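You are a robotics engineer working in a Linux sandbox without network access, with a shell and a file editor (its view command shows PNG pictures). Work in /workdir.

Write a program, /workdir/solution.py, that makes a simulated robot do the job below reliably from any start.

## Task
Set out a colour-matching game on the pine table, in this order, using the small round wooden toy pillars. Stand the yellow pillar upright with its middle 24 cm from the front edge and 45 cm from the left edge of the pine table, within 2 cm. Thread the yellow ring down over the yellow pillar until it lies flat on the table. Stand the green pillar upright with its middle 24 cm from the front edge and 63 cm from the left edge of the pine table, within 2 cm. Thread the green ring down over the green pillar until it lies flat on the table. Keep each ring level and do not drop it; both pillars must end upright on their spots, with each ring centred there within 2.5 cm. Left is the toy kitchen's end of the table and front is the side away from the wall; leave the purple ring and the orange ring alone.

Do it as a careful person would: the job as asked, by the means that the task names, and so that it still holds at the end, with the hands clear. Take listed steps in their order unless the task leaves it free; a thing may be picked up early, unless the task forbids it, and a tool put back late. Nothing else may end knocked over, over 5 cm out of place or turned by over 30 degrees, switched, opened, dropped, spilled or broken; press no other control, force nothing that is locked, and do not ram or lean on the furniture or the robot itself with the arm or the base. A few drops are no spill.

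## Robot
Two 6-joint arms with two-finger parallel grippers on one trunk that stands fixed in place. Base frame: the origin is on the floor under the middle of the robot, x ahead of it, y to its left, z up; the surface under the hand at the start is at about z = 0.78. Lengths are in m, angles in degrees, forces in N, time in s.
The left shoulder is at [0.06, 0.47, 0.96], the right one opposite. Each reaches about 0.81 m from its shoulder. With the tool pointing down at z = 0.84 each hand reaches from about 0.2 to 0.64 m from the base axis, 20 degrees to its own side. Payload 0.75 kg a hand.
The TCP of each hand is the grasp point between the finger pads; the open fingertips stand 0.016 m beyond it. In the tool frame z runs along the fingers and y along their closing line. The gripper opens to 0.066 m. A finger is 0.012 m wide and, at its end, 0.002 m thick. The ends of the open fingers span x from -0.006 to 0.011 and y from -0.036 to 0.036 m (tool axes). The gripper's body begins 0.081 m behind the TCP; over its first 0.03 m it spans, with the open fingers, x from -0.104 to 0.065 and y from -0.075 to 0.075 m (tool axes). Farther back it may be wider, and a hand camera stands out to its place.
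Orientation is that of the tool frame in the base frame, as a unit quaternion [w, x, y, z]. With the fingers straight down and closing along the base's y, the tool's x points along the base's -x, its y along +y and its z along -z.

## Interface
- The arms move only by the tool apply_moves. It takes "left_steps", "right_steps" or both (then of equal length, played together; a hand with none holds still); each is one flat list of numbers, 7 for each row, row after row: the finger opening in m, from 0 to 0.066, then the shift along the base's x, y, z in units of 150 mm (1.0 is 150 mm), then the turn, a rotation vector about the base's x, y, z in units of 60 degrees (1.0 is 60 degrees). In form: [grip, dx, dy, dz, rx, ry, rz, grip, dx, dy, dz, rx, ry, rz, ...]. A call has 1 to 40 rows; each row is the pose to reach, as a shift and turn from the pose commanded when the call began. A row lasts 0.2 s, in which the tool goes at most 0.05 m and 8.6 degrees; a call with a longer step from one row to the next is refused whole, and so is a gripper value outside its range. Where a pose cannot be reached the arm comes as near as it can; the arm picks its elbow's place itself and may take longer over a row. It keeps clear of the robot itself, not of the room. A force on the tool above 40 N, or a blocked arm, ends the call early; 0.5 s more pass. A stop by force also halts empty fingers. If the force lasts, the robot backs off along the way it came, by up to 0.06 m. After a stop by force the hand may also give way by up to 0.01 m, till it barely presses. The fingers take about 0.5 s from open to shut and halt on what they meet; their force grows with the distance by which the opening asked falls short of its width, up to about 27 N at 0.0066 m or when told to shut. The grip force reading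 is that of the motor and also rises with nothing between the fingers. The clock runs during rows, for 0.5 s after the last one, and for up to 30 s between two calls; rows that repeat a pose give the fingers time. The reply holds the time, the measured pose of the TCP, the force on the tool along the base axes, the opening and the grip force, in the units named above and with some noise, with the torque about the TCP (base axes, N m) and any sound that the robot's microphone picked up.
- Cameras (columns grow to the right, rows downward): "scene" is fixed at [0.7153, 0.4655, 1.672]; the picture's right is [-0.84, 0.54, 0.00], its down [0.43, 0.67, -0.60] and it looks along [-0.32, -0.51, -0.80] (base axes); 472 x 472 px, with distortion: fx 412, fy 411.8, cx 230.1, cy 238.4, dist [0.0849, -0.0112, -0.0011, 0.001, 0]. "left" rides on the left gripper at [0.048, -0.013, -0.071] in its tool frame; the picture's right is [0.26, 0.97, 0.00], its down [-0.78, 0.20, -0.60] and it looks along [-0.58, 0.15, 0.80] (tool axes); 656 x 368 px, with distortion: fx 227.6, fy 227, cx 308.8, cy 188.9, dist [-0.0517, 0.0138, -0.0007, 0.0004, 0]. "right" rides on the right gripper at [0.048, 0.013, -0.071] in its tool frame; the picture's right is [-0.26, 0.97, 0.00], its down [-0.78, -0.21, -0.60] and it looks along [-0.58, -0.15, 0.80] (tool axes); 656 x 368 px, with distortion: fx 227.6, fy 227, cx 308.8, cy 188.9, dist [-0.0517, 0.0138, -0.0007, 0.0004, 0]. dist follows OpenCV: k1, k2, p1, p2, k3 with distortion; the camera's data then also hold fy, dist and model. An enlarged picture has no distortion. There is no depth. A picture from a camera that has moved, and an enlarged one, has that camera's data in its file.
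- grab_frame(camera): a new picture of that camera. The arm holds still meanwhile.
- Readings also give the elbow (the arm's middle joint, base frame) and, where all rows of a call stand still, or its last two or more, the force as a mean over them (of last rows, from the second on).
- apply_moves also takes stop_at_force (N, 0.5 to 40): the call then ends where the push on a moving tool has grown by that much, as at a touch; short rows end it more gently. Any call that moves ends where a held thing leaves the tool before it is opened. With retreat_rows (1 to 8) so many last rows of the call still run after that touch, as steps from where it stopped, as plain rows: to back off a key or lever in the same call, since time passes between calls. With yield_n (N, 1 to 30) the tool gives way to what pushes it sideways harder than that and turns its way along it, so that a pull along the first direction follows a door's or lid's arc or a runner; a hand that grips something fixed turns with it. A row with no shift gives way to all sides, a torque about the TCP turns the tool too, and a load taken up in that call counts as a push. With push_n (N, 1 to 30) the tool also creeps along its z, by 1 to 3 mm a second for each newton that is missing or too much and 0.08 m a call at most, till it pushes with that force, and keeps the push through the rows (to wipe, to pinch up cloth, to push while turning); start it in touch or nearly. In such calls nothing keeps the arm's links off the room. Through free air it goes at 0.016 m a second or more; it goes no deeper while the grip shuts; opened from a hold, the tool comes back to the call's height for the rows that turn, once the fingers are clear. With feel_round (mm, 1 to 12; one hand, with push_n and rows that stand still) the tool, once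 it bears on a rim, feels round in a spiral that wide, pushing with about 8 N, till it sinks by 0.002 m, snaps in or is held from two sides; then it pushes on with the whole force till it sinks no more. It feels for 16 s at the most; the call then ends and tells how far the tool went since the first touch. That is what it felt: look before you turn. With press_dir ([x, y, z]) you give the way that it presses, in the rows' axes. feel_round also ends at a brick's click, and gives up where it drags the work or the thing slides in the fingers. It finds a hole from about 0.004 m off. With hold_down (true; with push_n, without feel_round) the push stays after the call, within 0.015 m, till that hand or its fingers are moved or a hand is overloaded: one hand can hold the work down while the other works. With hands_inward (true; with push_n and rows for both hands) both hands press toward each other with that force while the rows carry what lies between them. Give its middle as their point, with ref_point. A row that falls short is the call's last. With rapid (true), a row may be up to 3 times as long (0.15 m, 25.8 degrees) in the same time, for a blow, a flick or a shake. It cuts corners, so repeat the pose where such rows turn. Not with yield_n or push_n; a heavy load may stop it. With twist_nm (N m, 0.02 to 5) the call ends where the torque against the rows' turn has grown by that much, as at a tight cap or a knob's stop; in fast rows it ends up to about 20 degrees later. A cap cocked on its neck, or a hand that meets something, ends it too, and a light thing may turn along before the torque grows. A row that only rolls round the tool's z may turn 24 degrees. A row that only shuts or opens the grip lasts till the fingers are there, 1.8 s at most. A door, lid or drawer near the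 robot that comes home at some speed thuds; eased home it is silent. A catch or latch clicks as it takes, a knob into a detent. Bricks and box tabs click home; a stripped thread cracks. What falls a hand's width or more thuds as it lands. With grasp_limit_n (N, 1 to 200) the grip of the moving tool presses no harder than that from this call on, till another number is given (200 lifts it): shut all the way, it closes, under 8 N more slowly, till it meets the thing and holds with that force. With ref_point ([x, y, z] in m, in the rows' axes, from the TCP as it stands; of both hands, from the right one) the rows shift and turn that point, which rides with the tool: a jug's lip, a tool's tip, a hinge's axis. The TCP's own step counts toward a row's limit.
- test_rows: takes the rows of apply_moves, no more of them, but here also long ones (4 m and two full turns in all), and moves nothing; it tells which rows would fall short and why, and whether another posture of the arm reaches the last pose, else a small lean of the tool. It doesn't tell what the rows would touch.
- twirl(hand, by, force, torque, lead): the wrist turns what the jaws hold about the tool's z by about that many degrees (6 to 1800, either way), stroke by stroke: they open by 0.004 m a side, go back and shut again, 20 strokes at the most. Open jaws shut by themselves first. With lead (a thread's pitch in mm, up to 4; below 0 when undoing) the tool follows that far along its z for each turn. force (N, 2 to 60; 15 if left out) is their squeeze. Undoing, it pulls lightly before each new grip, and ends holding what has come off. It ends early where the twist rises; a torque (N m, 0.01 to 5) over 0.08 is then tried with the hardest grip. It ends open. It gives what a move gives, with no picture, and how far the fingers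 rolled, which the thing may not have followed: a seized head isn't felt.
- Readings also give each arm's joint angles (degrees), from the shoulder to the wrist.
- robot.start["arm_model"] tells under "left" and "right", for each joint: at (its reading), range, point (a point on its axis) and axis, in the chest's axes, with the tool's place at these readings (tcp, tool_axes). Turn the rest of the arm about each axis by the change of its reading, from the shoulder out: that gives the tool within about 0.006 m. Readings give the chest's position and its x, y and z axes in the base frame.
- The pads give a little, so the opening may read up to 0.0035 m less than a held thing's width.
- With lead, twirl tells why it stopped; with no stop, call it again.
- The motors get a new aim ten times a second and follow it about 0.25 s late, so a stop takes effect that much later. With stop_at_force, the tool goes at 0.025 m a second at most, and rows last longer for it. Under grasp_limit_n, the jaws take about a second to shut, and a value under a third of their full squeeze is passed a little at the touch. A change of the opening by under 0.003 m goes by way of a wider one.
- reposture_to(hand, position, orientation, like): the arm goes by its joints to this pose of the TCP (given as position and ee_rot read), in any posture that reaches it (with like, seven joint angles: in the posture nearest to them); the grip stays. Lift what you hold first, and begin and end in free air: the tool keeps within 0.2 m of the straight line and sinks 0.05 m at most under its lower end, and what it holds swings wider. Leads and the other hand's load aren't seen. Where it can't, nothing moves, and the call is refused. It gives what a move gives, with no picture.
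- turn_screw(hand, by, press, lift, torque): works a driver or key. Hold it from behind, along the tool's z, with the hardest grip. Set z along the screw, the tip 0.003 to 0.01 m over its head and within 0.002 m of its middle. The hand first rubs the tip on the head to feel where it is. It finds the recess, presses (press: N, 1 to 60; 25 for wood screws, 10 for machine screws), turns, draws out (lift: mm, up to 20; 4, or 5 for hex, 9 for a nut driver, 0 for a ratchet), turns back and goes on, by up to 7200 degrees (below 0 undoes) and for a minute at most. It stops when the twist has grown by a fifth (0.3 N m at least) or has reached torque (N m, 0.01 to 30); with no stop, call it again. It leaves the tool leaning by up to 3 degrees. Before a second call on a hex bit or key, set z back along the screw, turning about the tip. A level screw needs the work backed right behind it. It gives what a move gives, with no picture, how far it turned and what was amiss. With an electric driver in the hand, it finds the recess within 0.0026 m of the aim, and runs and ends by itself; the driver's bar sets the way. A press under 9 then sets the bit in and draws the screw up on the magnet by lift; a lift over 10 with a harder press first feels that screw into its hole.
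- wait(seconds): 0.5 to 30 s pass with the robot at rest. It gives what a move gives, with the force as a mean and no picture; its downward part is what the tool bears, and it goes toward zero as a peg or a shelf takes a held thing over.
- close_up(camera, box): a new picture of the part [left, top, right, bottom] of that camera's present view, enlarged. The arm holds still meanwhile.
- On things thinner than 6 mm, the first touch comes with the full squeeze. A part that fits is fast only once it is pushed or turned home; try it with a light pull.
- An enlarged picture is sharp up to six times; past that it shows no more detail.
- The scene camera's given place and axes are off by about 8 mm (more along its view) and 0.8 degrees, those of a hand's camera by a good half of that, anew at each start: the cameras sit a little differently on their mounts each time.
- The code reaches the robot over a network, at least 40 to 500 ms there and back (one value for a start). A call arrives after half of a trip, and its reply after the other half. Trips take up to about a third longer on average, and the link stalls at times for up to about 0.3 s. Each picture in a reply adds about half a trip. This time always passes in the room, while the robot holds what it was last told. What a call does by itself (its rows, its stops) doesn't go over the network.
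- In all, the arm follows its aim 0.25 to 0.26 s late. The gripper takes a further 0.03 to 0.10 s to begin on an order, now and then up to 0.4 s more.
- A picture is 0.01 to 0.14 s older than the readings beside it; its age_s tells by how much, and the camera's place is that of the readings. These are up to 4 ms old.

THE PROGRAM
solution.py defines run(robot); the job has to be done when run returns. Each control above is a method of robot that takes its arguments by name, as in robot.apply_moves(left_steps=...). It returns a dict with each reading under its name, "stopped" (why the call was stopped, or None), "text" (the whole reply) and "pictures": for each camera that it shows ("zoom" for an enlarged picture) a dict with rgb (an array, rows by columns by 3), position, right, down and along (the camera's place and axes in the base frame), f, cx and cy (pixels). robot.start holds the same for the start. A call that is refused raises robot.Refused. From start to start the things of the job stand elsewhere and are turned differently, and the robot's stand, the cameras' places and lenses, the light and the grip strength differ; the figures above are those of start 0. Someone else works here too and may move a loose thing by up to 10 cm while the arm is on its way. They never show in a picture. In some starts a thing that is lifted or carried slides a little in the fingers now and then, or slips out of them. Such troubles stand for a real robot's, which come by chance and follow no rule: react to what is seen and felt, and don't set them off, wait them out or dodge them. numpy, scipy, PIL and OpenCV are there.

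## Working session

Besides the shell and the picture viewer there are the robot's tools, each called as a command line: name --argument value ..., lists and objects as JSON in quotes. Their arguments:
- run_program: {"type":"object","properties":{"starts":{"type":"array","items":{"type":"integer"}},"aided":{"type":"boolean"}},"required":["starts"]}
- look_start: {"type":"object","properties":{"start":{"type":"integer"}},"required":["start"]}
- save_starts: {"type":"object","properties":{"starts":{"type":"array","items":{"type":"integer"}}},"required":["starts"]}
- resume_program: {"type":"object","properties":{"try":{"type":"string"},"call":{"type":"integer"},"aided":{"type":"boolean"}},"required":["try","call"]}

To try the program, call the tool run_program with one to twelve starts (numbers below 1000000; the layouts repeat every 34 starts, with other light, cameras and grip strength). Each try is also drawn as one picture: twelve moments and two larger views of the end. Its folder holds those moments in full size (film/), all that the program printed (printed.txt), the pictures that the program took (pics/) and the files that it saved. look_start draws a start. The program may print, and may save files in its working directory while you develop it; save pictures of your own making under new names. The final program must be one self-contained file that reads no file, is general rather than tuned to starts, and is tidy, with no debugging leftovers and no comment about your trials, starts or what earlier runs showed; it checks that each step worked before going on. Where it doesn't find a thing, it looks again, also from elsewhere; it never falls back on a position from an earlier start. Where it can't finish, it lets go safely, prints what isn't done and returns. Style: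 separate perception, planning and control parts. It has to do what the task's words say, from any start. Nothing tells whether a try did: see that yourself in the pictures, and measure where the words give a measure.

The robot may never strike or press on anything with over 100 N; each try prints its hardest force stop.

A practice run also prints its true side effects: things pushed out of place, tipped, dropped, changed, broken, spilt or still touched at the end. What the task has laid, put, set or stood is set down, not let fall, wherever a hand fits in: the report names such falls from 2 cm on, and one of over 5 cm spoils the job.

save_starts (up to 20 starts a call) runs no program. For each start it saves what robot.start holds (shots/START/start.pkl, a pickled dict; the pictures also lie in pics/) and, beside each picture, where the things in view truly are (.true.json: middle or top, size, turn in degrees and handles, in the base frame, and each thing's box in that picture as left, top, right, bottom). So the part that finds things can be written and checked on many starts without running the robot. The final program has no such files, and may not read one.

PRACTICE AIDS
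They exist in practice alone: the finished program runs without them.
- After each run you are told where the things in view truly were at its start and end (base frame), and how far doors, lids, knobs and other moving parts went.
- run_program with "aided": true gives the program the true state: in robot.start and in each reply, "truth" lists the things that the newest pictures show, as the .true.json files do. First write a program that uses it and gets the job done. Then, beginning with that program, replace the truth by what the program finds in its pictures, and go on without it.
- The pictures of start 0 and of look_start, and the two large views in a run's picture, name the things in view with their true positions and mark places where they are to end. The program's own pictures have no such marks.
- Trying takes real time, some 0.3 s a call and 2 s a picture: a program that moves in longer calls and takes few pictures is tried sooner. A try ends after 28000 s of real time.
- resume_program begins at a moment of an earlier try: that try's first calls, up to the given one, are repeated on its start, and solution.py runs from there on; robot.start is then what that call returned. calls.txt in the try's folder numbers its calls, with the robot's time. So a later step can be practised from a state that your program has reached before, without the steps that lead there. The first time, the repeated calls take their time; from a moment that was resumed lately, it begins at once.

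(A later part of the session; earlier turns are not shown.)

```bash
cd /workdir; cat src/p5_job.py
```

```text
# ---------------------------------------------------------------------------------------------
# Looking
# ---------------------------------------------------------------------------------------------

class Scout:
    """Points the hands' cameras and feeds what they show into the world."""

    # Where the left and the right camera look from: (x, left y, right y, the hand's lean).
    LOOKOUTS = [(0.245, 0.42, -0.15, -8), (0.27, 0.36, -0.11, 2), (0.31, 0.30, -0.15, 12),
                (0.24, 0.47, -0.28, -3), (0.245, 0.30, -0.10, -8), (0.33, 0.46, -0.25, 6)]

    def __init__(self, toys, world, planner, rig):
        self.toys, self.world, self.planner, self.rig = toys, world, planner, rig
        self.may_lie = set()  # pillars that may have fallen over

    def covers(self, toy, place, eye):
        """The fingers and the other toys that hide part of a toy at this place."""
        others = [(other, self.world.place(other)) for other in self.world.axis]
        others += [(Fingers(arm.width), arm.pose) for arm in self.rig.arms.values()]
        others += [(self.rig.load.toy, self.rig.load.place)] if self.rig.load else []
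        outline = toy.outline(place.centre[None], place.axis, eye)[0][0]
        return [(other, at) for other, at in others if other is not toy and other.hides(at, outline, eye, 0.002).any()]

    def is_plausible(self, toy, found):
        """Whether a toy found in a new place is within the play area, and is not a part of another."""
        for other in self.world.axis.keys() - {toy}:
            distance = norm(flat(self.world.place(other).centre - found.centre))
            if other.colour == toy.colour and 0.01 < distance < other.radius + toy.radius - 0.006:
                return False
        return found.centre[0] < 0.66

    def close_view(self, arm, *places):
        points = [toy.outline(at.centre[None], at.axis, arm.camera().p)[0][0] for toy, at in places]
        return arm.view(arm.box_round(np.concatenate(points), 0.012))

    def sight(self, view, toy, place):
        return find_toy(view, toy, [place], NEAR, self.covers(toy, place, view.pose.p))

    def recognise(self, arm, view, toy, may_have_moved=False):
        """Measure a toy in a view; True if it is on the table where it was."""
        view.pose = arm.camera()
        found = toy in self.world.axis and self.sight(view, toy, self.world.place(toy))
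        return bool(found) and self.world.see_toy(arm.camera, toy, found, may_have_moved)

    def recognise_all(self, arm, view):
        return {toy for toy in self.toys if self.recognise(arm, view, toy)}

    def confirm(self, arm, toy):
        """Measure a toy in an enlarged picture; True if it is about where it was."""
        return (toy in self.world.axis and arm.looks_at(self.world.place(toy).centre)
                and self.recognise(arm, self.close_view(arm, (toy, self.world.place(toy))), toy, True))

    def search(self, arm, view, toy):
        """Look for a toy all over a view; True if it is found and an enlarged picture bears that out."""
        view.pose = arm.camera()
        middle = flat(view.pose.p) + heading(0) * 0.1
        for axes in ([UP], [heading(yaw) for yaw in range(0, 180, 15) if toy in self.may_lie]):
            found = find_toy(view, toy, [Place(middle + UP * (TABLE_Z + toy.resting_height(axis)), axis)
                                         for axis in axes], 0.36)
            if found and self.is_plausible(toy, found):
                place = Place(found.centre, found.axis)
                found = self.sight(self.close_view(arm, (toy, place)), toy, place)
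                if found and found.hue > 0.7 and found.sharp > 0.45 and self.world.see_toy(arm.camera, toy, found, True):
                    return True
        return False

    def inspect(self, arms, toy):
        """Measure a toy closely, and search for it if it has gone."""
        if not (any([self.confirm(arm, toy) for arm in arms])
                or any(self.search(arm, arm.view(), toy) for arm in arms)):
            raise Setback(f"the {toy.name} is not where it was")

    def measure_table(self, arm, view, lean):
        for name, wanted in (("front", lean < 0), ("left", arm.side == "left")):
            view.pose, (_, outward) = arm.camera(), self.world.table()
            origin = flat(view.pose.p) + UP * TABLE_Z + outward[name] * 0.08 * (name == "left")
            points = find_table_edge(view, origin, outward[name], arm.is_clear) if wanted else None
            if points is not None:
                self.world.see_edge(arm.camera, name, points)
        view.pose = arm.camera()
        self.planner.map_clutter(view, arm.is_clear)

    def survey(self, least=1):
        """Look over the table from above, from several places if need be, for its edges and the toys."""
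        missing, arms = set(self.toys), self.rig.arms.values()
        for count, (x, left, right, lean) in enumerate(self.LOOKOUTS, 1):
            goals = {}
            for arm, y, back in zip(arms, (left, right), (165, 195)):
                R = leaning(lean, heading(back))
                goals[arm] = Pose(np.array([x, y, TABLE_Z + 0.39]) + R @ (TIP - arm.mount.p), R)
                arm.opening = OPEN
            self.rig.travel(goals)
            for arm in arms:
                if not arm.calibrated:
                    arm.calibrate()
            views = {arm: arm.view() for arm in arms if arm.calibrated}
            for arm, view in views.items():
                missing -= self.recognise_all(arm, view)
            for toy in filter(missing.__contains__, self.toys):
                if (any(self.confirm(arm, toy) for arm in views)
                        or any(self.search(arm, view, toy) for arm, view in views.items())):
                    missing.remove(toy)
                    for arm, view in views.items():
                        self.recognise(arm, view, toy)
            for arm, view in views.items():
                self.measure_table(arm, view, lean)
            if count >= least and not missing and len(views) == 2 and min(self.world.edge_votes.values()) >= 2:
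                return
        for toy in missing:
            self.world.forget(toy)

    def sight_load(self, view):
        """The held toy in a view: where it was, or else swung on the fingertips."""
        load, fits = self.rig.load, []
        covers = self.covers(load.toy, load.place, view.pose.p)
        for swing in (0, 12, -12, 24, -24):
            fits += filter(None, [find_toy(view, load.toy, [load.swung(swing)], 0.009, covers, loose=True)])
            if fits and fits[-1].sharp > 0.55:
                break
        return max(fits, key=lambda fit: fit.sharp, default=None)

    def check_load(self, target=None):
        """Measure how the held toy sits, and with it the toy that it is going to; True if both are seen."""
        load, seen, covariance, target_seen = self.rig.load, [], 0, target is None
        if not load.is_held():
            raise Setback(f"the {load.toy.name} has slipped out")
        for arm in load.arms:
            view = self.close_view(arm, (load.toy, load.place),
                                   *([(target, self.world.place(target))] if target else []))
            found = self.sight_load(view)
            if found:
                seen.append(self.world.anchored(arm.camera, found))
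                covariance = covariance + found.covariance
                load.note(found)
            if len(seen) == 2:
                self.world.see_twice(*seen, covariance)
            target_seen |= bool(target) and self.recognise(arm, view, target, True)
        if seen:
            centre, axis = np.split(np.mean([located(self.world.x) for located in seen], 0), 2)
            load.note(Place(centre, unit(axis)))
        return bool(seen) and target_seen


# ---------------------------------------------------------------------------------------------
# The job
# ---------------------------------------------------------------------------------------------

class Job:
    MIDDLE = np.array([0.33, 0.0, TABLE_Z])  # where both hands reach well

    def __init__(self, robot):
        self.pillars = {colour: Toy(colour, "pillar", 0.01475, 0.06) for colour in FROM_LEFT}
        self.rings = {"yellow": Toy("yellow", "ring", 0.0348, 0.026),
                      "green": Toy("green", "ring", 0.0487, 0.026)}
        self.toys = [*self.rings.values(), *self.pillars.values()]
        self.world = World({side: Chain(robot.start, side) for side in ("left", "right")}, self.toys)
        self.planner = Planner(self.world)
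        self.rig = Rig(robot, self.world)
        self.arms = self.rig.arms
        self.scout = Scout(self.toys, self.world, self.planner, self.rig)

    # Taking and leaving

    @staticmethod
    def rest_pose(arm):
        return Pose(np.array([0.30, 0.85 * arm.chain.shoulder[1], TABLE_Z + 0.22]), leaning(0, heading(180)))

    def line_up(self, toy, plan):
        """Bring open hands to a toy, looking again at each stage; return their options.

        plan gives one option for each hand that is to hold the toy.
        """
        planned = None
        for _ in range(10):
            centre = self.world.place(toy).centre
            if planned is None or norm(centre - planned) > 0.012:
                options, planned = {self.arms[option.side]: option for option in plan()}, centre
                if not options:
                    raise NoGrip(f"no hand can move the {toy.name}")
                heights = [2 * (centre[2] - TABLE_Z) + 0.015, 0.0]
                for arm, option in options.items():
                    arm.opening = option.grip.opening
                self.rig.travel({arm: backed_off(options[arm].pose) if arm in options else self.rest_pose(arm)
                                 for arm in self.arms.values()})
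                if not any([toy in self.scout.recognise_all(arm, arm.view()) for arm in options]):
                    self.scout.inspect(options, toy)
                continue
            goals = {arm: shifted(option.pose, centre - planned) for arm, option in options.items()}
            if max(miss(arm.pose, goal) for arm, goal in goals.items()) < 0.0018:
                return options
            height = heights.pop(0) if heights else 0.0
            self.rig.settle({arm: backed_off(goal, height) for arm, goal in goals.items()},
                            0.003 if height else 0.0013)
            self.scout.inspect(options, toy)
        raise Setback(f"could not line up with the {toy.name}")

    def take(self, toy, plan):
        grips = {arm: option.grip for arm, option in self.line_up(toy, plan).items()}
        (arm, grip), (centre, axis) = next(iter(grips.items())), self.world.place(toy)
        if grip.nudge:
            self.rig.move({arm: [shifted(arm.pose, -unit(flat(arm.pose.R[:, 0])) * grip.nudge)] for arm in grips},
                          0.004, learn=False)
        self.world.forget(toy)
        place = Place(centre, axis * -np.sign(axis @ arm.pose.R[:, 2]))
        self.rig.load = Load(toy, grips, place)
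        if len(grips) == 2:
            for force in (5, 8.5):
                self.rig.squeeze(force)
        else:
            for force in (6, 200):
                self.rig.fingers(arm, 0.0, grasp_limit_n=force)
        self.rig.load = Load(toy, grips, place)
        if not grip.widths[0] < arm.width < grip.widths[1]:
            raise Setback(f"the fingers have no good hold on the {toy.name}")
        self.rig.shift_load(self.rig.load.place.centre, 0.012, 0.006, upright=False)
        if not self.scout.check_load():
            raise Setback(f"the {toy.name} is not seen in the hand")

    def carry(self, spot, raised=TRAVEL_HEIGHT, short=0.0):
        """Take the held toy upright to a spot, or to just short of it, no higher than need be."""
        load = self.rig.load
        toy, rise = load.toy, UP * (TABLE_Z + load.toy.half)
        start, end, hands = flat(load.place.centre) + rise, flat(spot) + rise, load.poses_for(np.zeros(3))
        turned = dict(hands)
        if len(hands) == 1:
            (arm, grip), = load.grips.items()
            option = self.planner.best_yaw(arm.side, grip._replace(pose=hands[arm]), end, toy, raised=raised)
            if option is None:
                raise Setback(f"there is no room to set the {toy.name} down")
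            turned[arm] = shifted(option.pose, -end)
        end = end + unit(start - end) * min(short, norm(start - end))
        routes = {arm: [shifted(hands[arm], start), shifted(turned[arm], end)] for arm in hands}
        lift = self.planner.carrying_height(toy, start, end, [(arm.width, *routes[arm]) for arm in hands])
        self.rig.move_load({arm: [shifted(pose, UP * lift) for pose in routes[arm]] for arm in hands},
                           0.02 / len(hands))

    def lower(self, spot, upright=True):
        """Lower the held toy on a spot by steps, till it rests or the fingertips are at the table."""
        load = self.rig.load
        for _ in range(12):
            before = load.lift
            lift = max(0.005, before - 0.018) if before > 0.009 else -0.003
            self.rig.shift_load(spot, lift, 0.004, upright, learn=False)
            if load.lift < 0.001 or load.headroom < 0.002:
                return
            if load.lift > before - 0.002:
                break
            if lift > 0:
                self.scout.check_load()
        if load.lift > 0.005:
            raise Setback(f"the {load.toy.name} does not come down")

    def release(self):
        """Let go of the toy where it is, and draw the hands back."""
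        load, self.rig.load = self.rig.load, None
        axis = load.place.axis
        self.world.put(load.toy, load.place._replace(axis=UP if abs(axis[2]) > 0.7 else unit(flat(axis))))
        if len(load.arms) == 2:
            self.rig.squeeze(0)
        else:
            self.rig.fingers(load.arms[0], load.grips[load.arms[0]].opening)
        for share in (0.4, 1.0):
            self.rig.move({arm: [between(arm.pose, backed_off(arm.pose), share)] for arm in load.arms}, 0.02)
        return load.arms

    def move_toy(self, toy, spot):
        """Take a toy in one hand and stand it on a spot; spot() gives the newest estimate of that."""
        self.take(toy, lambda: self.planner.pick(toy, plain_grips(toy, self.world.axis[toy]), spot()))
        self.carry(spot())
        self.rig.shift_load(spot(), max(0.01, self.rig.load.lift - 0.004))
        self.lower(spot())
        self.scout.inspect(self.release(), toy)

    def move_aside(self, toy, near):
        """Move a toy to a free spot, clear of where the pillars are to stand; False if it cannot be."""
        avoid = [(self.world.spot(colour), toy.radius + 0.07) for colour in FROM_LEFT]
        avoid.append((self.world.place(toy).centre, 0.04))
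        for spot in islice(self.planner.free_spots(toy, flat(near) + UP * TABLE_Z, avoid), 8):
            if self.planner.pick(toy, plain_grips(toy, self.world.axis[toy]), spot):
                self.move_toy(toy, lambda: spot)
                return True
        return False

    def make_way(self, toy):
        """Bring a toy that no hand can deliver to where both reach, or else move its neighbour off."""
        centre = self.world.place(toy).centre
        neighbours = [other for other in self.world.axis
                      if other is not toy and self.distance(other, centre) < 0.1 and not self.is_done(other.colour)]
        if not (self.move_aside(toy, self.MIDDLE) or any(self.move_aside(other, centre) for other in neighbours)):
            raise Setback(f"no hand can get at the {toy.name}")

    # Threading

    def stage(self, ring, pillar):
        """Bring a ring that is too wide for one hand to where two hands can take it."""
        beside = self.world.place(pillar).centre - heading(0) * (ring.radius + pillar.radius + 0.025)
        for spot in islice(self.planner.free_spots(ring, flat(beside) + UP * TABLE_Z), 8):
            if (self.planner.two_handed(ring, pillar, spot + UP * ring.half)
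                    and self.planner.pick(ring, plain_grips(ring, UP), spot)):
                return self.move_toy(ring, lambda: spot)
        raise NoGrip(f"there is no room for both hands at the {ring.name}")

    def start_onto(self, pillar):
        """Hover with the held ring over a pillar, and dip it until the pillar is in its hole.

        The hole is hardly wider than the arm is precise. So the dips are shallow, and a ring that
        meets the pillar's top is lifted and aimed afresh.
        """
        load, top = self.rig.load, 2 * pillar.half
        self.rig.shift_load(load.place.centre, top + 0.014)
        self.scout.check_load()
        gap, unseen, hovers = 0.012, 0, 0
        for _ in range(70):
            self.rig.shift_load(self.world.place(pillar).centre, top + gap, 0.012 if gap > 0.01 else 0.004,
                                learn=gap > 0)
            unseen = 0 if self.scout.check_load(pillar) else unseen + 1
            if unseen > 4 or not self.stands(pillar.colour):
                raise Setback(f"the {pillar.name} is not seen on its spot")
            centre, axis = load.place
            off, depth = self.distance(pillar, centre - axis * load.toy.half), top - load.lift
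            tilt, hovers = angle(axis, UP), (hovers + 1) * (gap > 0)
            if depth > 0.003 and off < 0.003 and tilt < 7:
                return
            if hovers and not unseen and off < 0.0007 + 0.0003 * hovers and depth > -0.008 and tilt < 3.5:
                gap = -0.0035
            elif not hovers and depth > -gap - 0.0025 and off < 0.0015 and tilt < 4.5:
                gap = -depth - 0.004
            else:
                gap = 0.004
        raise Setback(f"the {load.toy.name} would not go over its pillar")

    def thread(self, colour):
        ring, pillar = self.rings[colour], self.pillars[colour]
        spot = flat(self.world.place(pillar).centre) + UP * TABLE_Z

        def one_handed():
            return self.planner.pick(ring, [chord_grip(ring, lean) for lean in (7, 12)], spot, raised=0.1)

        def two_handed():
            return self.planner.two_handed(ring, pillar, self.world.place(ring).centre)

        is_wide = 2 * ring.radius > OPEN + 0.01
        if is_wide and not two_handed():
            self.stage(ring, pillar)
        self.take(ring, two_handed if is_wide else one_handed)
        self.carry(spot, raised=0.1, short=ring.radius + pillar.radius + 0.025)
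        self.start_onto(pillar)
        self.lower(self.world.place(pillar).centre)
        arms = self.release()
        if not all([any([self.scout.confirm(arm, toy) for arm in arms]) for toy in (ring, pillar)]):
            raise Setback(f"the {ring.name} is not seen round its pillar")

    def slide_pair(self, colour):
        """Draw a pillar to its spot, and with it the ring that lies round it."""
        ring, pillar, spot = self.rings[colour], self.pillars[colour], self.world.spot(colour)
        grips = [waist_grip(pillar, lean, 0.01) for lean in (10, 20)]
        self.take(pillar, lambda: self.planner.pick(pillar, grips, self.world.place(pillar).centre - UP * pillar.half))
        self.world.put(ring, Place(spot, UP))
        self.rig.shift_load(spot, 0.01, 0.006, learn=False)
        self.lower(spot)
        self.scout.inspect(self.release(), pillar)

    # Keeping track

    def distance(self, toy, point):
        return norm(flat(self.world.place(toy).centre - point))

    def stands(self, colour, tolerance=0.012):
        pillar = self.pillars[colour]
        return (pillar in self.world.axis and self.world.axis[pillar][2] > 0.7
                and self.distance(pillar, self.world.spot(colour)) < tolerance)

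    def is_threaded(self, colour):
        ring, pillar = self.rings[colour], self.pillars[colour]
        return (ring in self.world.axis and pillar in self.world.axis
                and self.distance(ring, self.world.place(pillar).centre) < 0.02)

    def is_done(self, colour):
        return self.is_threaded(colour) and self.stands(colour, 0.016)

    def blocker(self, colour):
        """A toy that has to be moved before this colour's pillar and ring can go on their spot."""
        ring, pillar = self.rings[colour], self.pillars[colour]
        for toy in self.world.axis.keys() - {pillar}:
            room = toy.radius + (pillar.radius + 0.004 if toy is ring else ring.radius + 0.012)
            if self.distance(toy, self.world.spot(colour)) < room:
                return toy
        return None

    def advance(self, colour):
        """Do the next thing that this colour needs."""
        ring, pillar = self.rings[colour], self.pillars[colour]
        stands, blocker = self.stands(colour), self.blocker(colour)
        toy = ring if stands else pillar
        if toy not in self.world.axis:
            raise Setback(f"the {toy.name} is not found")
        try:
            if self.is_threaded(colour):
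                self.slide_pair(colour)
            elif blocker:
                toy = blocker
                if not self.move_aside(toy, self.world.place(toy).centre):
                    raise NoGrip(f"the {toy.name} is in the way")
            elif stands:
                self.thread(colour)
            else:
                self.move_toy(pillar, lambda: self.world.spot(colour))
        except NoGrip:
            self.make_way(toy)

    def set_down_nearby(self):
        """Set the held toy down: where it is if there is room, or else on the nearest free spot."""
        load = self.rig.load
        toy, spot = load.toy, flat(load.place.centre) + UP * TABLE_Z
        is_engaged = any(self.distance(other, spot) < 0.005 and load.lift < 2 * other.half - 0.003
                         for other in self.world.axis)
        if not is_engaged and clearance(spot[None], self.planner.toys(toy)) < toy.radius + 0.004:
            lift = load.lift + 0.008
            self.rig.shift_load(spot, lift, upright=False)
            spot = next(self.planner.free_spots(toy, spot - heading(0) * 0.05), spot)
            self.rig.shift_load(spot, lift, upright=False)
        self.lower(spot, upright=load.place.axis[2] > 0.7)

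    def let_go(self):
        """After a setback: set down what is still held, and lift the open hands clear."""
        self.rig.pause()
        for arm in self.arms.values():
            arm.anchor()
        self.scout.may_lie = set(self.pillars.values())
        with suppress(Setback):
            if self.rig.load and self.rig.load.is_held():
                self.set_down_nearby()
        with suppress(Setback):
            if self.rig.load:
                self.release()
        with suppress(Setback):
            self.rig.move({arm: [backed_off(arm.pose)] for arm in self.arms.values()}, 0.02, learn=False)

    def attempt(self, lookouts):
        """Survey the table and do what is left, in the order of the steps; True if nothing was."""
        for arm in self.arms.values():
            arm.anchor()
        self.scout.survey(lookouts)
        if min(self.world.edge_votes.values()) == 0:
            raise Setback("the table's edges are not found")
        for steps in range(12):
            colour = next((colour for colour in FROM_LEFT if not self.is_done(colour)), None)
            if colour is None:
                return steps == 0
            self.advance(colour)
        return False

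    def run(self):
        setbacks = Counter()
        for count in range(14):
            try:
                if self.attempt(1 if count else 3):
                    break
            except Setback as setback:
                print(f"Setback: {setback}.")
                self.let_go()
                setbacks[str(setback)] += 1
                if max(setbacks.values()) > 3:
                    break
        with suppress(Setback):
            self.rig.travel({arm: self.rest_pose(arm) for arm in self.arms.values()})
        for colour in FROM_LEFT:
            if not self.stands(colour, 0.016):
                print(f"Not done: the {colour} pillar is not seen upright on its spot.")
            if not self.is_threaded(colour):
                print(f"Not done: the {colour} ring is not seen lying round its pillar.")


def run(robot):
    Job(robot).run()
```

```bash
cd /workdir; cat src/p2_estimation.py; cat dbg.py main.py ed.py tr.sh dips.py
```

```text
# ---------------------------------------------------------------------------------------------
# Estimation
# ---------------------------------------------------------------------------------------------

class Chain:
    """The kinematics of one arm."""

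    JOINTS = [0, 1, 3, 4, 5, 6]

    def __init__(self, start, side):
        model = start["arm_model"][side]
        chest, axes = np.array(start["chest position"]), nearest_rotation(start["chest axes"])
        self.home, self.limits, points, directions = (
            np.array(model[key], float)[self.JOINTS] for key in ("at", "range", "point", "axis"))
        self.points, self.axes = chest + points @ axes.T, unit(directions) @ axes.T
        self.tool = Pose(chest + axes @ model["tcp"], axes @ nearest_rotation(model["tool_axes"]))
        self.shoulder = self.points[1]

    def _chain(self, q):
        R, shift, axes, points = np.eye(3), np.zeros(3), [], []
        for axis, point, joint in zip(self.axes, self.points,
                                      turn(self.axes * np.radians(q - self.home)[:, None])):
            axes.append(R @ axis)
            points.append(R @ point + shift)
            shift, R = shift + R @ (point - joint @ point), R @ joint
        return Pose(R @ self.tool.p + shift, R @ self.tool.R), np.array(axes), np.array(points)

    def tcp(self, q):
        return self._chain(q)[0]

    def torques(self, q, force):
        """The joint torques that a force at the fingertips amounts to."""
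        pose, axes, points = self._chain(q)
        return np.cross(axes, pose.p + pose.R @ TIP - points) @ force

    def levers(self, q):
        """The leverage that the weight of the elbow, the wrist and the hand has on each joint."""
        pose, axes, points = self._chain(q)
        parts = ((0.5, points[2], 2), (1.0, points[4], 3), (0.6, pose.p, 6))
        return sum(share * (np.cross(axes, point - points) @ -UP) * (np.arange(6) < joints)
                   for share, point, joints in parts)

    def solve(self, goal, q):
        """The joint angles near q that put the TCP at the goal, or None."""
        for _ in range(40):
            pose, axes, points = self._chain(q)
            error = np.r_[goal.p - pose.p, rotvec_of(goal.R @ pose.R.T)]
            if np.abs(error).max() < 1e-5:
                return q
            jacobian = np.c_[np.cross(axes, pose.p - points), axes]
            step = np.degrees(np.linalg.solve(jacobian @ jacobian.T + 1e-5 * np.eye(6), jacobian @ error))
            q = np.clip(q + step * min(1, 20 / np.abs(step).max()), *self.limits.T)
        return None


class World:
    """A Kalman filter over all that the readings do not tell.

    Each joint has a fixed offset and a slack that changes as the arm moves. The table is known by
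    its front left corner and its yaw, and each toy by the place of its middle.
    """

    OFFSET = np.array([1.0, 0.8, 1.0, 2.2, 1.8, 2.3])
    SLACK = np.array([0.15, 0.15, 0.25, 0.5, 0.5, 0.5])
    SLACK_TRAVEL = 60.0
    TABLE = slice(24, 27)

    def __init__(self, chains, toys):
        self.chains = chains
        self.offset = {side: slice(12 * i, 12 * i + 6) for i, side in enumerate(chains)}
        self.slack = {side: slice(12 * i + 6, 12 * i + 12) for i, side in enumerate(chains)}
        self.slot = {toy: slice(27 + 2 * i, 29 + 2 * i) for i, toy in enumerate(toys)}
        self.x = np.r_[np.zeros(24), 0.22, 0.57, 0.0, np.zeros(2 * len(toys))]
        self.P = np.diag(np.r_[self.OFFSET, self.SLACK, self.OFFSET, self.SLACK, 0.1, 0.1, 2.0,
                               np.full(2 * len(toys), 0.1)] ** 2)
        self.axis = {}  # of each toy whose place is known
        self.edge_votes = {"front": 0, "left": 0}  # pictures that agree on each edge

    def joint_errors(self, side, x=None):
        x = self.x if x is None else x
        return x[self.offset[side]] + x[self.slack[side]]

    def tcp(self, side, q, x=None):
        return self.chains[side].tcp(q + self.joint_errors(side, x))

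    def place(self, toy):
        axis = self.axis[toy]
        return Place(np.r_[self.x[self.slot[toy]], TABLE_Z + toy.resting_height(axis)], axis)

    def table(self, x=None):
        """The table's front left corner and the outward directions of its front and left edge."""
        front, left, yaw = (self.x if x is None else x)[self.TABLE]
        return np.array([front, left, TABLE_Z]), {"front": heading(yaw + 180), "left": heading(yaw + 90)}

    def spot(self, colour):
        corner, outward = self.table()
        return corner - FROM_FRONT * outward["front"] - FROM_LEFT[colour] * outward["left"]

    def arm_moved(self, side, travel):
        kept, s = np.exp(-travel / self.SLACK_TRAVEL), self.slack[side]
        self.x[s] *= kept
        self.P[s] *= kept
        self.P[:, s] *= kept
        self.P[s, s] += np.diag(self.SLACK ** 2) * (1 - kept ** 2)

    def put(self, toy, place):
        """Take the toy to be about at this place, whatever was known of it before."""
        s = self.slot[toy]
        self.x[s], self.axis[toy] = place.centre[:2], place.axis
        self.P[s] = self.P[:, s] = 0
        self.P[s, s] = np.eye(2) * 0.1 ** 2

    def forget(self, toy):
        self.axis.pop(toy, None)

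    def _update(self, residual, covariance, gate):
        """An iterated filter step that drives the residual to zero; False if it is too unlikely."""
        x = self.x
        for _ in range(2):
            r = residual(x)
            H = np.stack([residual(x + d) - r for d in 1e-5 * np.eye(len(x))], 1) / 1e-5
            surprise = H @ (x - self.x) - r
            weight = np.linalg.inv(H @ self.P @ H.T + covariance)
            gain = self.P @ H.T @ weight
            x = self.x + gain @ surprise
        if surprise @ weight @ surprise > gate:
            return False
        self.x, self.P = x, self.P - gain @ H @ self.P
        self.P = (self.P + self.P.T) / 2
        return True

    def anchored(self, camera, sighting):
        """A function that gives the middle and the axis of a sighted toy for a state of the filter.

        camera gives the pose of the camera for such a state.
        """
        eye = camera(self.x)
        centre, axis = (sighting.centre - eye.p) @ eye.R, sighting.axis @ eye.R

        def located(x):
            pose = camera(x)
            return np.r_[pose.p + pose.R @ centre, pose.R @ axis]

        return located

    def see_twice(self, first, second, covariance):
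        """Take in that two anchored sightings are of one and the same level toy."""
        self._update(lambda x: (first(x) - second(x))[:5], covariance[:5, :5], 40)

    def see_toy(self, camera, toy, sighting, may_have_moved):
        """Take in a toy that rests on the table; False if it does not seem to."""
        located = self.anchored(camera, sighting)
        upright = abs(sighting.axis[2]) > 0.7
        rows, height = [0, 1, 2, 3, 4] if upright else [0, 1, 2, 5], toy.resting_height(sighting.axis)
        covariance, s = sighting.covariance[np.ix_(rows, rows)], self.slot[toy]

        def residual(x):
            return (located(x) - np.r_[x[s], TABLE_Z + height, 0, 0, 0])[rows]

        self.P[s, s] += np.eye(2) * 0.0002 ** 2
        if toy not in self.axis or not self._update(residual, covariance, 20):
            before = self.x.copy(), self.P.copy(), dict(self.axis)
            self.put(toy, sighting)
            if not (may_have_moved and self._update(residual, covariance, 30)):
                self.x, self.P, self.axis = before
                return False
        self.axis[toy] = UP if upright else unit(flat(located(self.x)[3:]))
        return True

    def see_edge(self, camera, name, points):
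        eye = camera(self.x)
        rays = (points - eye.p) @ eye.R

        def residual(x):
            pose, (corner, outward) = camera(x), self.table(x)
            d = rays @ pose.R.T
            return (pose.p + d * (TABLE_Z - pose.p[2]) / d[:, 2:] - corner) @ outward[name]

        covariance = np.diag(0.005 * norm(rays)) ** 2 + 0.0015 ** 2
        if self._update(residual, covariance, 11):
            self.edge_votes[name] += 1
        elif self.edge_votes[name] == 1:
            i = self.TABLE.start + list(self.edge_votes).index(name)
            self.P[i, i] += 0.1 ** 2
            self.edge_votes[name] = int(self._update(residual, covariance, 11))


"""Development wrapper: loads the parts, logs calls and estimates."""
import pickle,time,types,traceback,numpy as np,cv2
np.set_printoptions(suppress=True,linewidth=200,precision=1)
PARTS=('p0_head','p1_perception','p2_estimation','p3_planning','p4_control','p5_job')
def load():
    src=''.join(open(f'/workdir/src/{f}.py').read() for f in PARTS); open('/tmp/core_src.py','w').write(src)
    m=types.ModuleType('core'); exec(compile(src,'/tmp/core_src.py','exec'),m.__dict__); return m
class Tap:
    def __init__(s,r): s.r=r; s.start=r.start; s.Refused=r.Refused; s.log=[('start',{},r.start)]; s.truth=r.start.get('truth'); s.t=0; s.last=r.start; s.snaps={}
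    def __getattr__(s,n):
        def f(**k):
            rep=getattr(s.r,n)(**k); s.log.append((n,k,rep))
            if rep.get('truth') and rep.get('pictures'): s.truth=rep['truth']
            if rep.get('time_s'): s.t=rep['time_s']; s.last=rep
            return rep
        return f
def instrument(C,tap,out):
    def say(*a): print(f'[{len(tap.log)-1} t{tap.t:.0f}]',*a,file=out,flush=True)
    def true(toy,c):
        T=[t for t in tap.truth or [] if t['name']==('stacking ring' if toy.is_ring else 'toy pillar') and abs(t['size'][0]-2*toy.radius)<2e-3]
        if not T: return ''
        t=min(T,key=lambda t:np.linalg.norm(t['centre']-c)); return f"err {((c-t['centre'])*1000).round(0)} true tilt {t['tilt']}"
    def wrap(cls,name,after=None,before=None):
        f=getattr(cls,name)
        def g(*a,**k):
            if before: before(*a,**k)
            r=f(*a,**k)
            if after: after(r,*a,**k)
            return r
        setattr(cls,name,g)
    fits=[]
    def found(r,view,toy,guesses,span,covers=(),loose=False):
        fits.append((len(tap.log)-1,view.pose,toy.name,guesses,span,[(getattr(o,'name',None) or o.width,tuple(p)) for o,p in covers],loose,r and tuple(r)))
        if r: say(f'   see {toy.name} {r.centre*1000} ax {np.degrees(r.axis[:2])} hue {r.hue:.2f} sh {r.sharp:.2f} sup',"%d/%d/%d"%C.DBG.get(tuple(r.centre),(0,0,0)) if hasattr(C,'DBG') else '',f'sd {np.sqrt(np.diag(r.covariance))[:3]*1000} d {(r.centre-guesses[0].centre)*1000 if span<.05 else "wide"}',true(toy,r.centre),)
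        elif span<.05 and (loose or view.focal[0]>260): say('   MISS',toy.name)
    wrap(C,'find_toy',found)
    wrap(C.World,'see_toy',lambda r,*a:r or say('   REJECTED'))
    wrap(C.World,'put',lambda r,w,toy,pl,*a:say('   put',toy.name))
    def edge(r,w,cam,name,pts):
        T=[t for _,_,rep in tap.log for t in rep.get('truth') or [] if t['name']=='pine table']
        say('   edge',name,pts[:,:2].ravel()*1000,w.edge_votes,'spot',w.spot('yellow')[:2]*1000,T[0]['top'][:2]+np.array([.01,.365]) if 0 and T else '')
    wrap(C.World,'see_edge',edge)
    wrap(C.Arm,'calibrate',lambda r,a:say('mount',a.side,a.calibrated,a.mount.p*1000))
    def moved(r,rig,routes,*aa,**k):
        say('move',' | '.join(f"{a.side[0]} {g[-1].p*1000} e {(a.pose.p-g[-1].p)*1000} r {np.degrees(np.linalg.norm(C.rotvec_of(a.pose.R@g[-1].R.T))):.1f} w {a.width*1000:.1f} F {np.array(tap.last[a.side+'_contact_force']).round().astype(int)}" for a,g in routes.items()))
    wrap(C.Rig,'move',moved)
    wrap(C.Rig,'fingers',lambda r,rig,a,o,**k:say('fingers',a.side,a.width,tap.last[a.side+'_grasp_force']))
    def load(r,job,target=None):
        L=job.rig.load; p=L.place; s=f'LOAD {L.toy.name} {p.centre*1000} ax {np.degrees(p.axis[:2])}'
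        if target is not None and target in job.world.axis: s+=f' miss {(p.centre-p.axis*L.toy.half-job.world.place(target).centre-C.UP*target.half)*1000} seen {r}'
        say(s)
    wrap(C.Scout,'search',before=lambda s,a,v,t:say('   search',a.side,t.name))
    wrap(C.Scout,'check_load',load); wrap(C.Scout,'survey',before=lambda *a:say('== survey'))
    for n in ('take','carry','lower','start_onto','slide_pair','release','let_go','stage','make_way','move_aside'):
        if hasattr(C.Job,n): wrap(C.Job,n,before=lambda job,*a,n=n,**k:say('==',n,*[x.name for x in a if hasattr(x,'name')]))
    def snap(job,*a,**k):
        w=job.world
        tap.snaps[len(tap.log)-1]=pickle.dumps(dict(x=w.x,P=w.P,axis={t.name:a for t,a in w.axis.items()},votes=w.edge_votes,maps=(job.planner.bare,job.planner.covered),
            arms={s:dict(mount=tuple(a.mount),band=a.band,sag=a.sag,command=tuple(a.command),opening=a.opening) for s,a in job.arms.items()},start=tap.start))
    for n in ('advance','take'): wrap(C.Job,n,before=snap)
    f=C.Setback.__init__
    def init(s,*a): f(s,*a); say('SETBACK',*a)
    C.Setback.__init__=init
    return fits,say
def main(robot,body=None):
    C=load(); tap=Tap(robot); out=open('trace.txt','w'); fits,say=instrument(C,tap,out); t=time.process_time()
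    try: (body or (lambda C,r,say:C.run(r)))(C,tap,say)
    except Exception: traceback.print_exc(file=out); print(traceback.format_exc()[-130:])
    finally:
        out.flush(); T=open('trace.txt').read(); print('dips',[x.count(' miss ') for x in [y.split('==')[0] for y in T.split('== start_onto')[1:]]],end=' ')
        print(f'calls {len(tap.log)} time {tap.t} cpu {time.process_time()-t:.0f}')
        pickle.dump((tap.log,[(a,tuple(b),c,[tuple(g) for g in d],*e) for a,b,c,d,*e in fits]),open('log.pkl','wb')); out.close(); pickle.dump(tap.snaps,open('snaps.pkl','wb'))
def restore(C,tap,run,call):
    import glob
    d=pickle.loads(pickle.load(open(glob.glob(f'/workdir/runs/{run}*/snaps.pkl')[0],'rb'))[call]); now=tap.start; tap.start=d['start']; tap.log[0]=('start',{},tap.start)
    if 'left_position' not in now: now=tap.wait(seconds=.5)
    job=C.Job(tap); w=job.world; pass
    for s,a in job.arms.items():
        a.calibrated=True; a.read(now) if 'left_position' in now else None; v=d['arms'][s]; a.mount=C.Pose(*v['mount']); a.command=C.Pose(*v['command']); a.opening=v['opening']
        if int(run[:3])>27: a.band=v['band']; a.sag=v['sag']
    w.x,w.P,w.edge_votes=d['x'],d['P'],d['votes']; w.axis={t:d['axis'][t.name] for t in job.toys if t.name in d['axis']}; job.planner.bare,job.planner.covered=d['maps']
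    return job
import sys; sys.path.insert(0,'/workdir')
import dbg
def run(robot): dbg.main(robot)
def sub(f,a,b):
    f='/workdir/src/'+f if f[0]=='p' else f
    s=open(f).read(); assert s.count(a)==1,(f,a,s.count(a)); open(f,'w').write(s.replace(a,b))
def between(f,a,b,new):
    f='/workdir/src/'+f if f[0]=='p' else f
    s=open(f).read(); i=s.index(a); j=s.index(b,i); open(f,'w').write(s[:i]+new+s[j:])
P0,P1,P2,P3,P4,P5='p0_head.py p1_perception.py p2_estimation.py p3_planning.py p4_control.py p5_job.py'.split()
# tr.sh RUN FROM TO [grep -v pattern]
grep '^\[' $(ls -d runs/$1* | head -1)/trace.txt | awk -v a=$2 -v b=$3 '{n=substr($1,2)+0; if(n>=a&&n<=b)print}' | sed 's/ true tilt/ tt/; s/sup [0-9/]* //; s/sd \[[^]]*\] //; s/ t[0-9]*\]/]/; s/  */ /g; s/\[ /[/g; s/yellow /y/; s/green /g/' | grep -v "${4:-zzzz}" | cut -c1-190
import sys,re,glob,numpy as np
for run in sys.argv[1:]:
    on=False; mv=None
    for l in open(glob.glob(f'/workdir/runs/{run}/trace.txt')[0]):
        if '== start_onto green' in l: on=True; print('--',run)
        elif '== release' in l: on=False
        if not on: continue
        n=l[1:].split()[0]
        V=[np.array(x.split(),float) for x in re.findall(r'\[([-\d. e]+)\]',l[l.index(']')+1:])] if l[0]=='[' else []
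        if '] move' in l and len(V)==6: mv=V
        elif 'LOAD' in l and mv:
            a,b=mv[0]+mv[1],mv[3]+mv[4]; bot=V[0][2]-13
            f=lambda v,p=1:' '.join(f'{x:.{p}f}' for x in v)
            print(n,f'h{bot-780:.0f}','miss',f(V[2]) if len(V)>2 else '', 'ax',f(V[1],0),'tips',f([a[2]-bot,b[2]-bot],0),'sp %.0f'%np.linalg.norm(a-b),'ez',f([mv[1][2],mv[4][2]],0),'F',f([np.linalg.norm(mv[2]),np.linalg.norm(mv[5])],0),'' if 'False' not in l else 'UNSEEN')
        elif 'SETB' in l or '==' in l: print(l[:70].strip())
```

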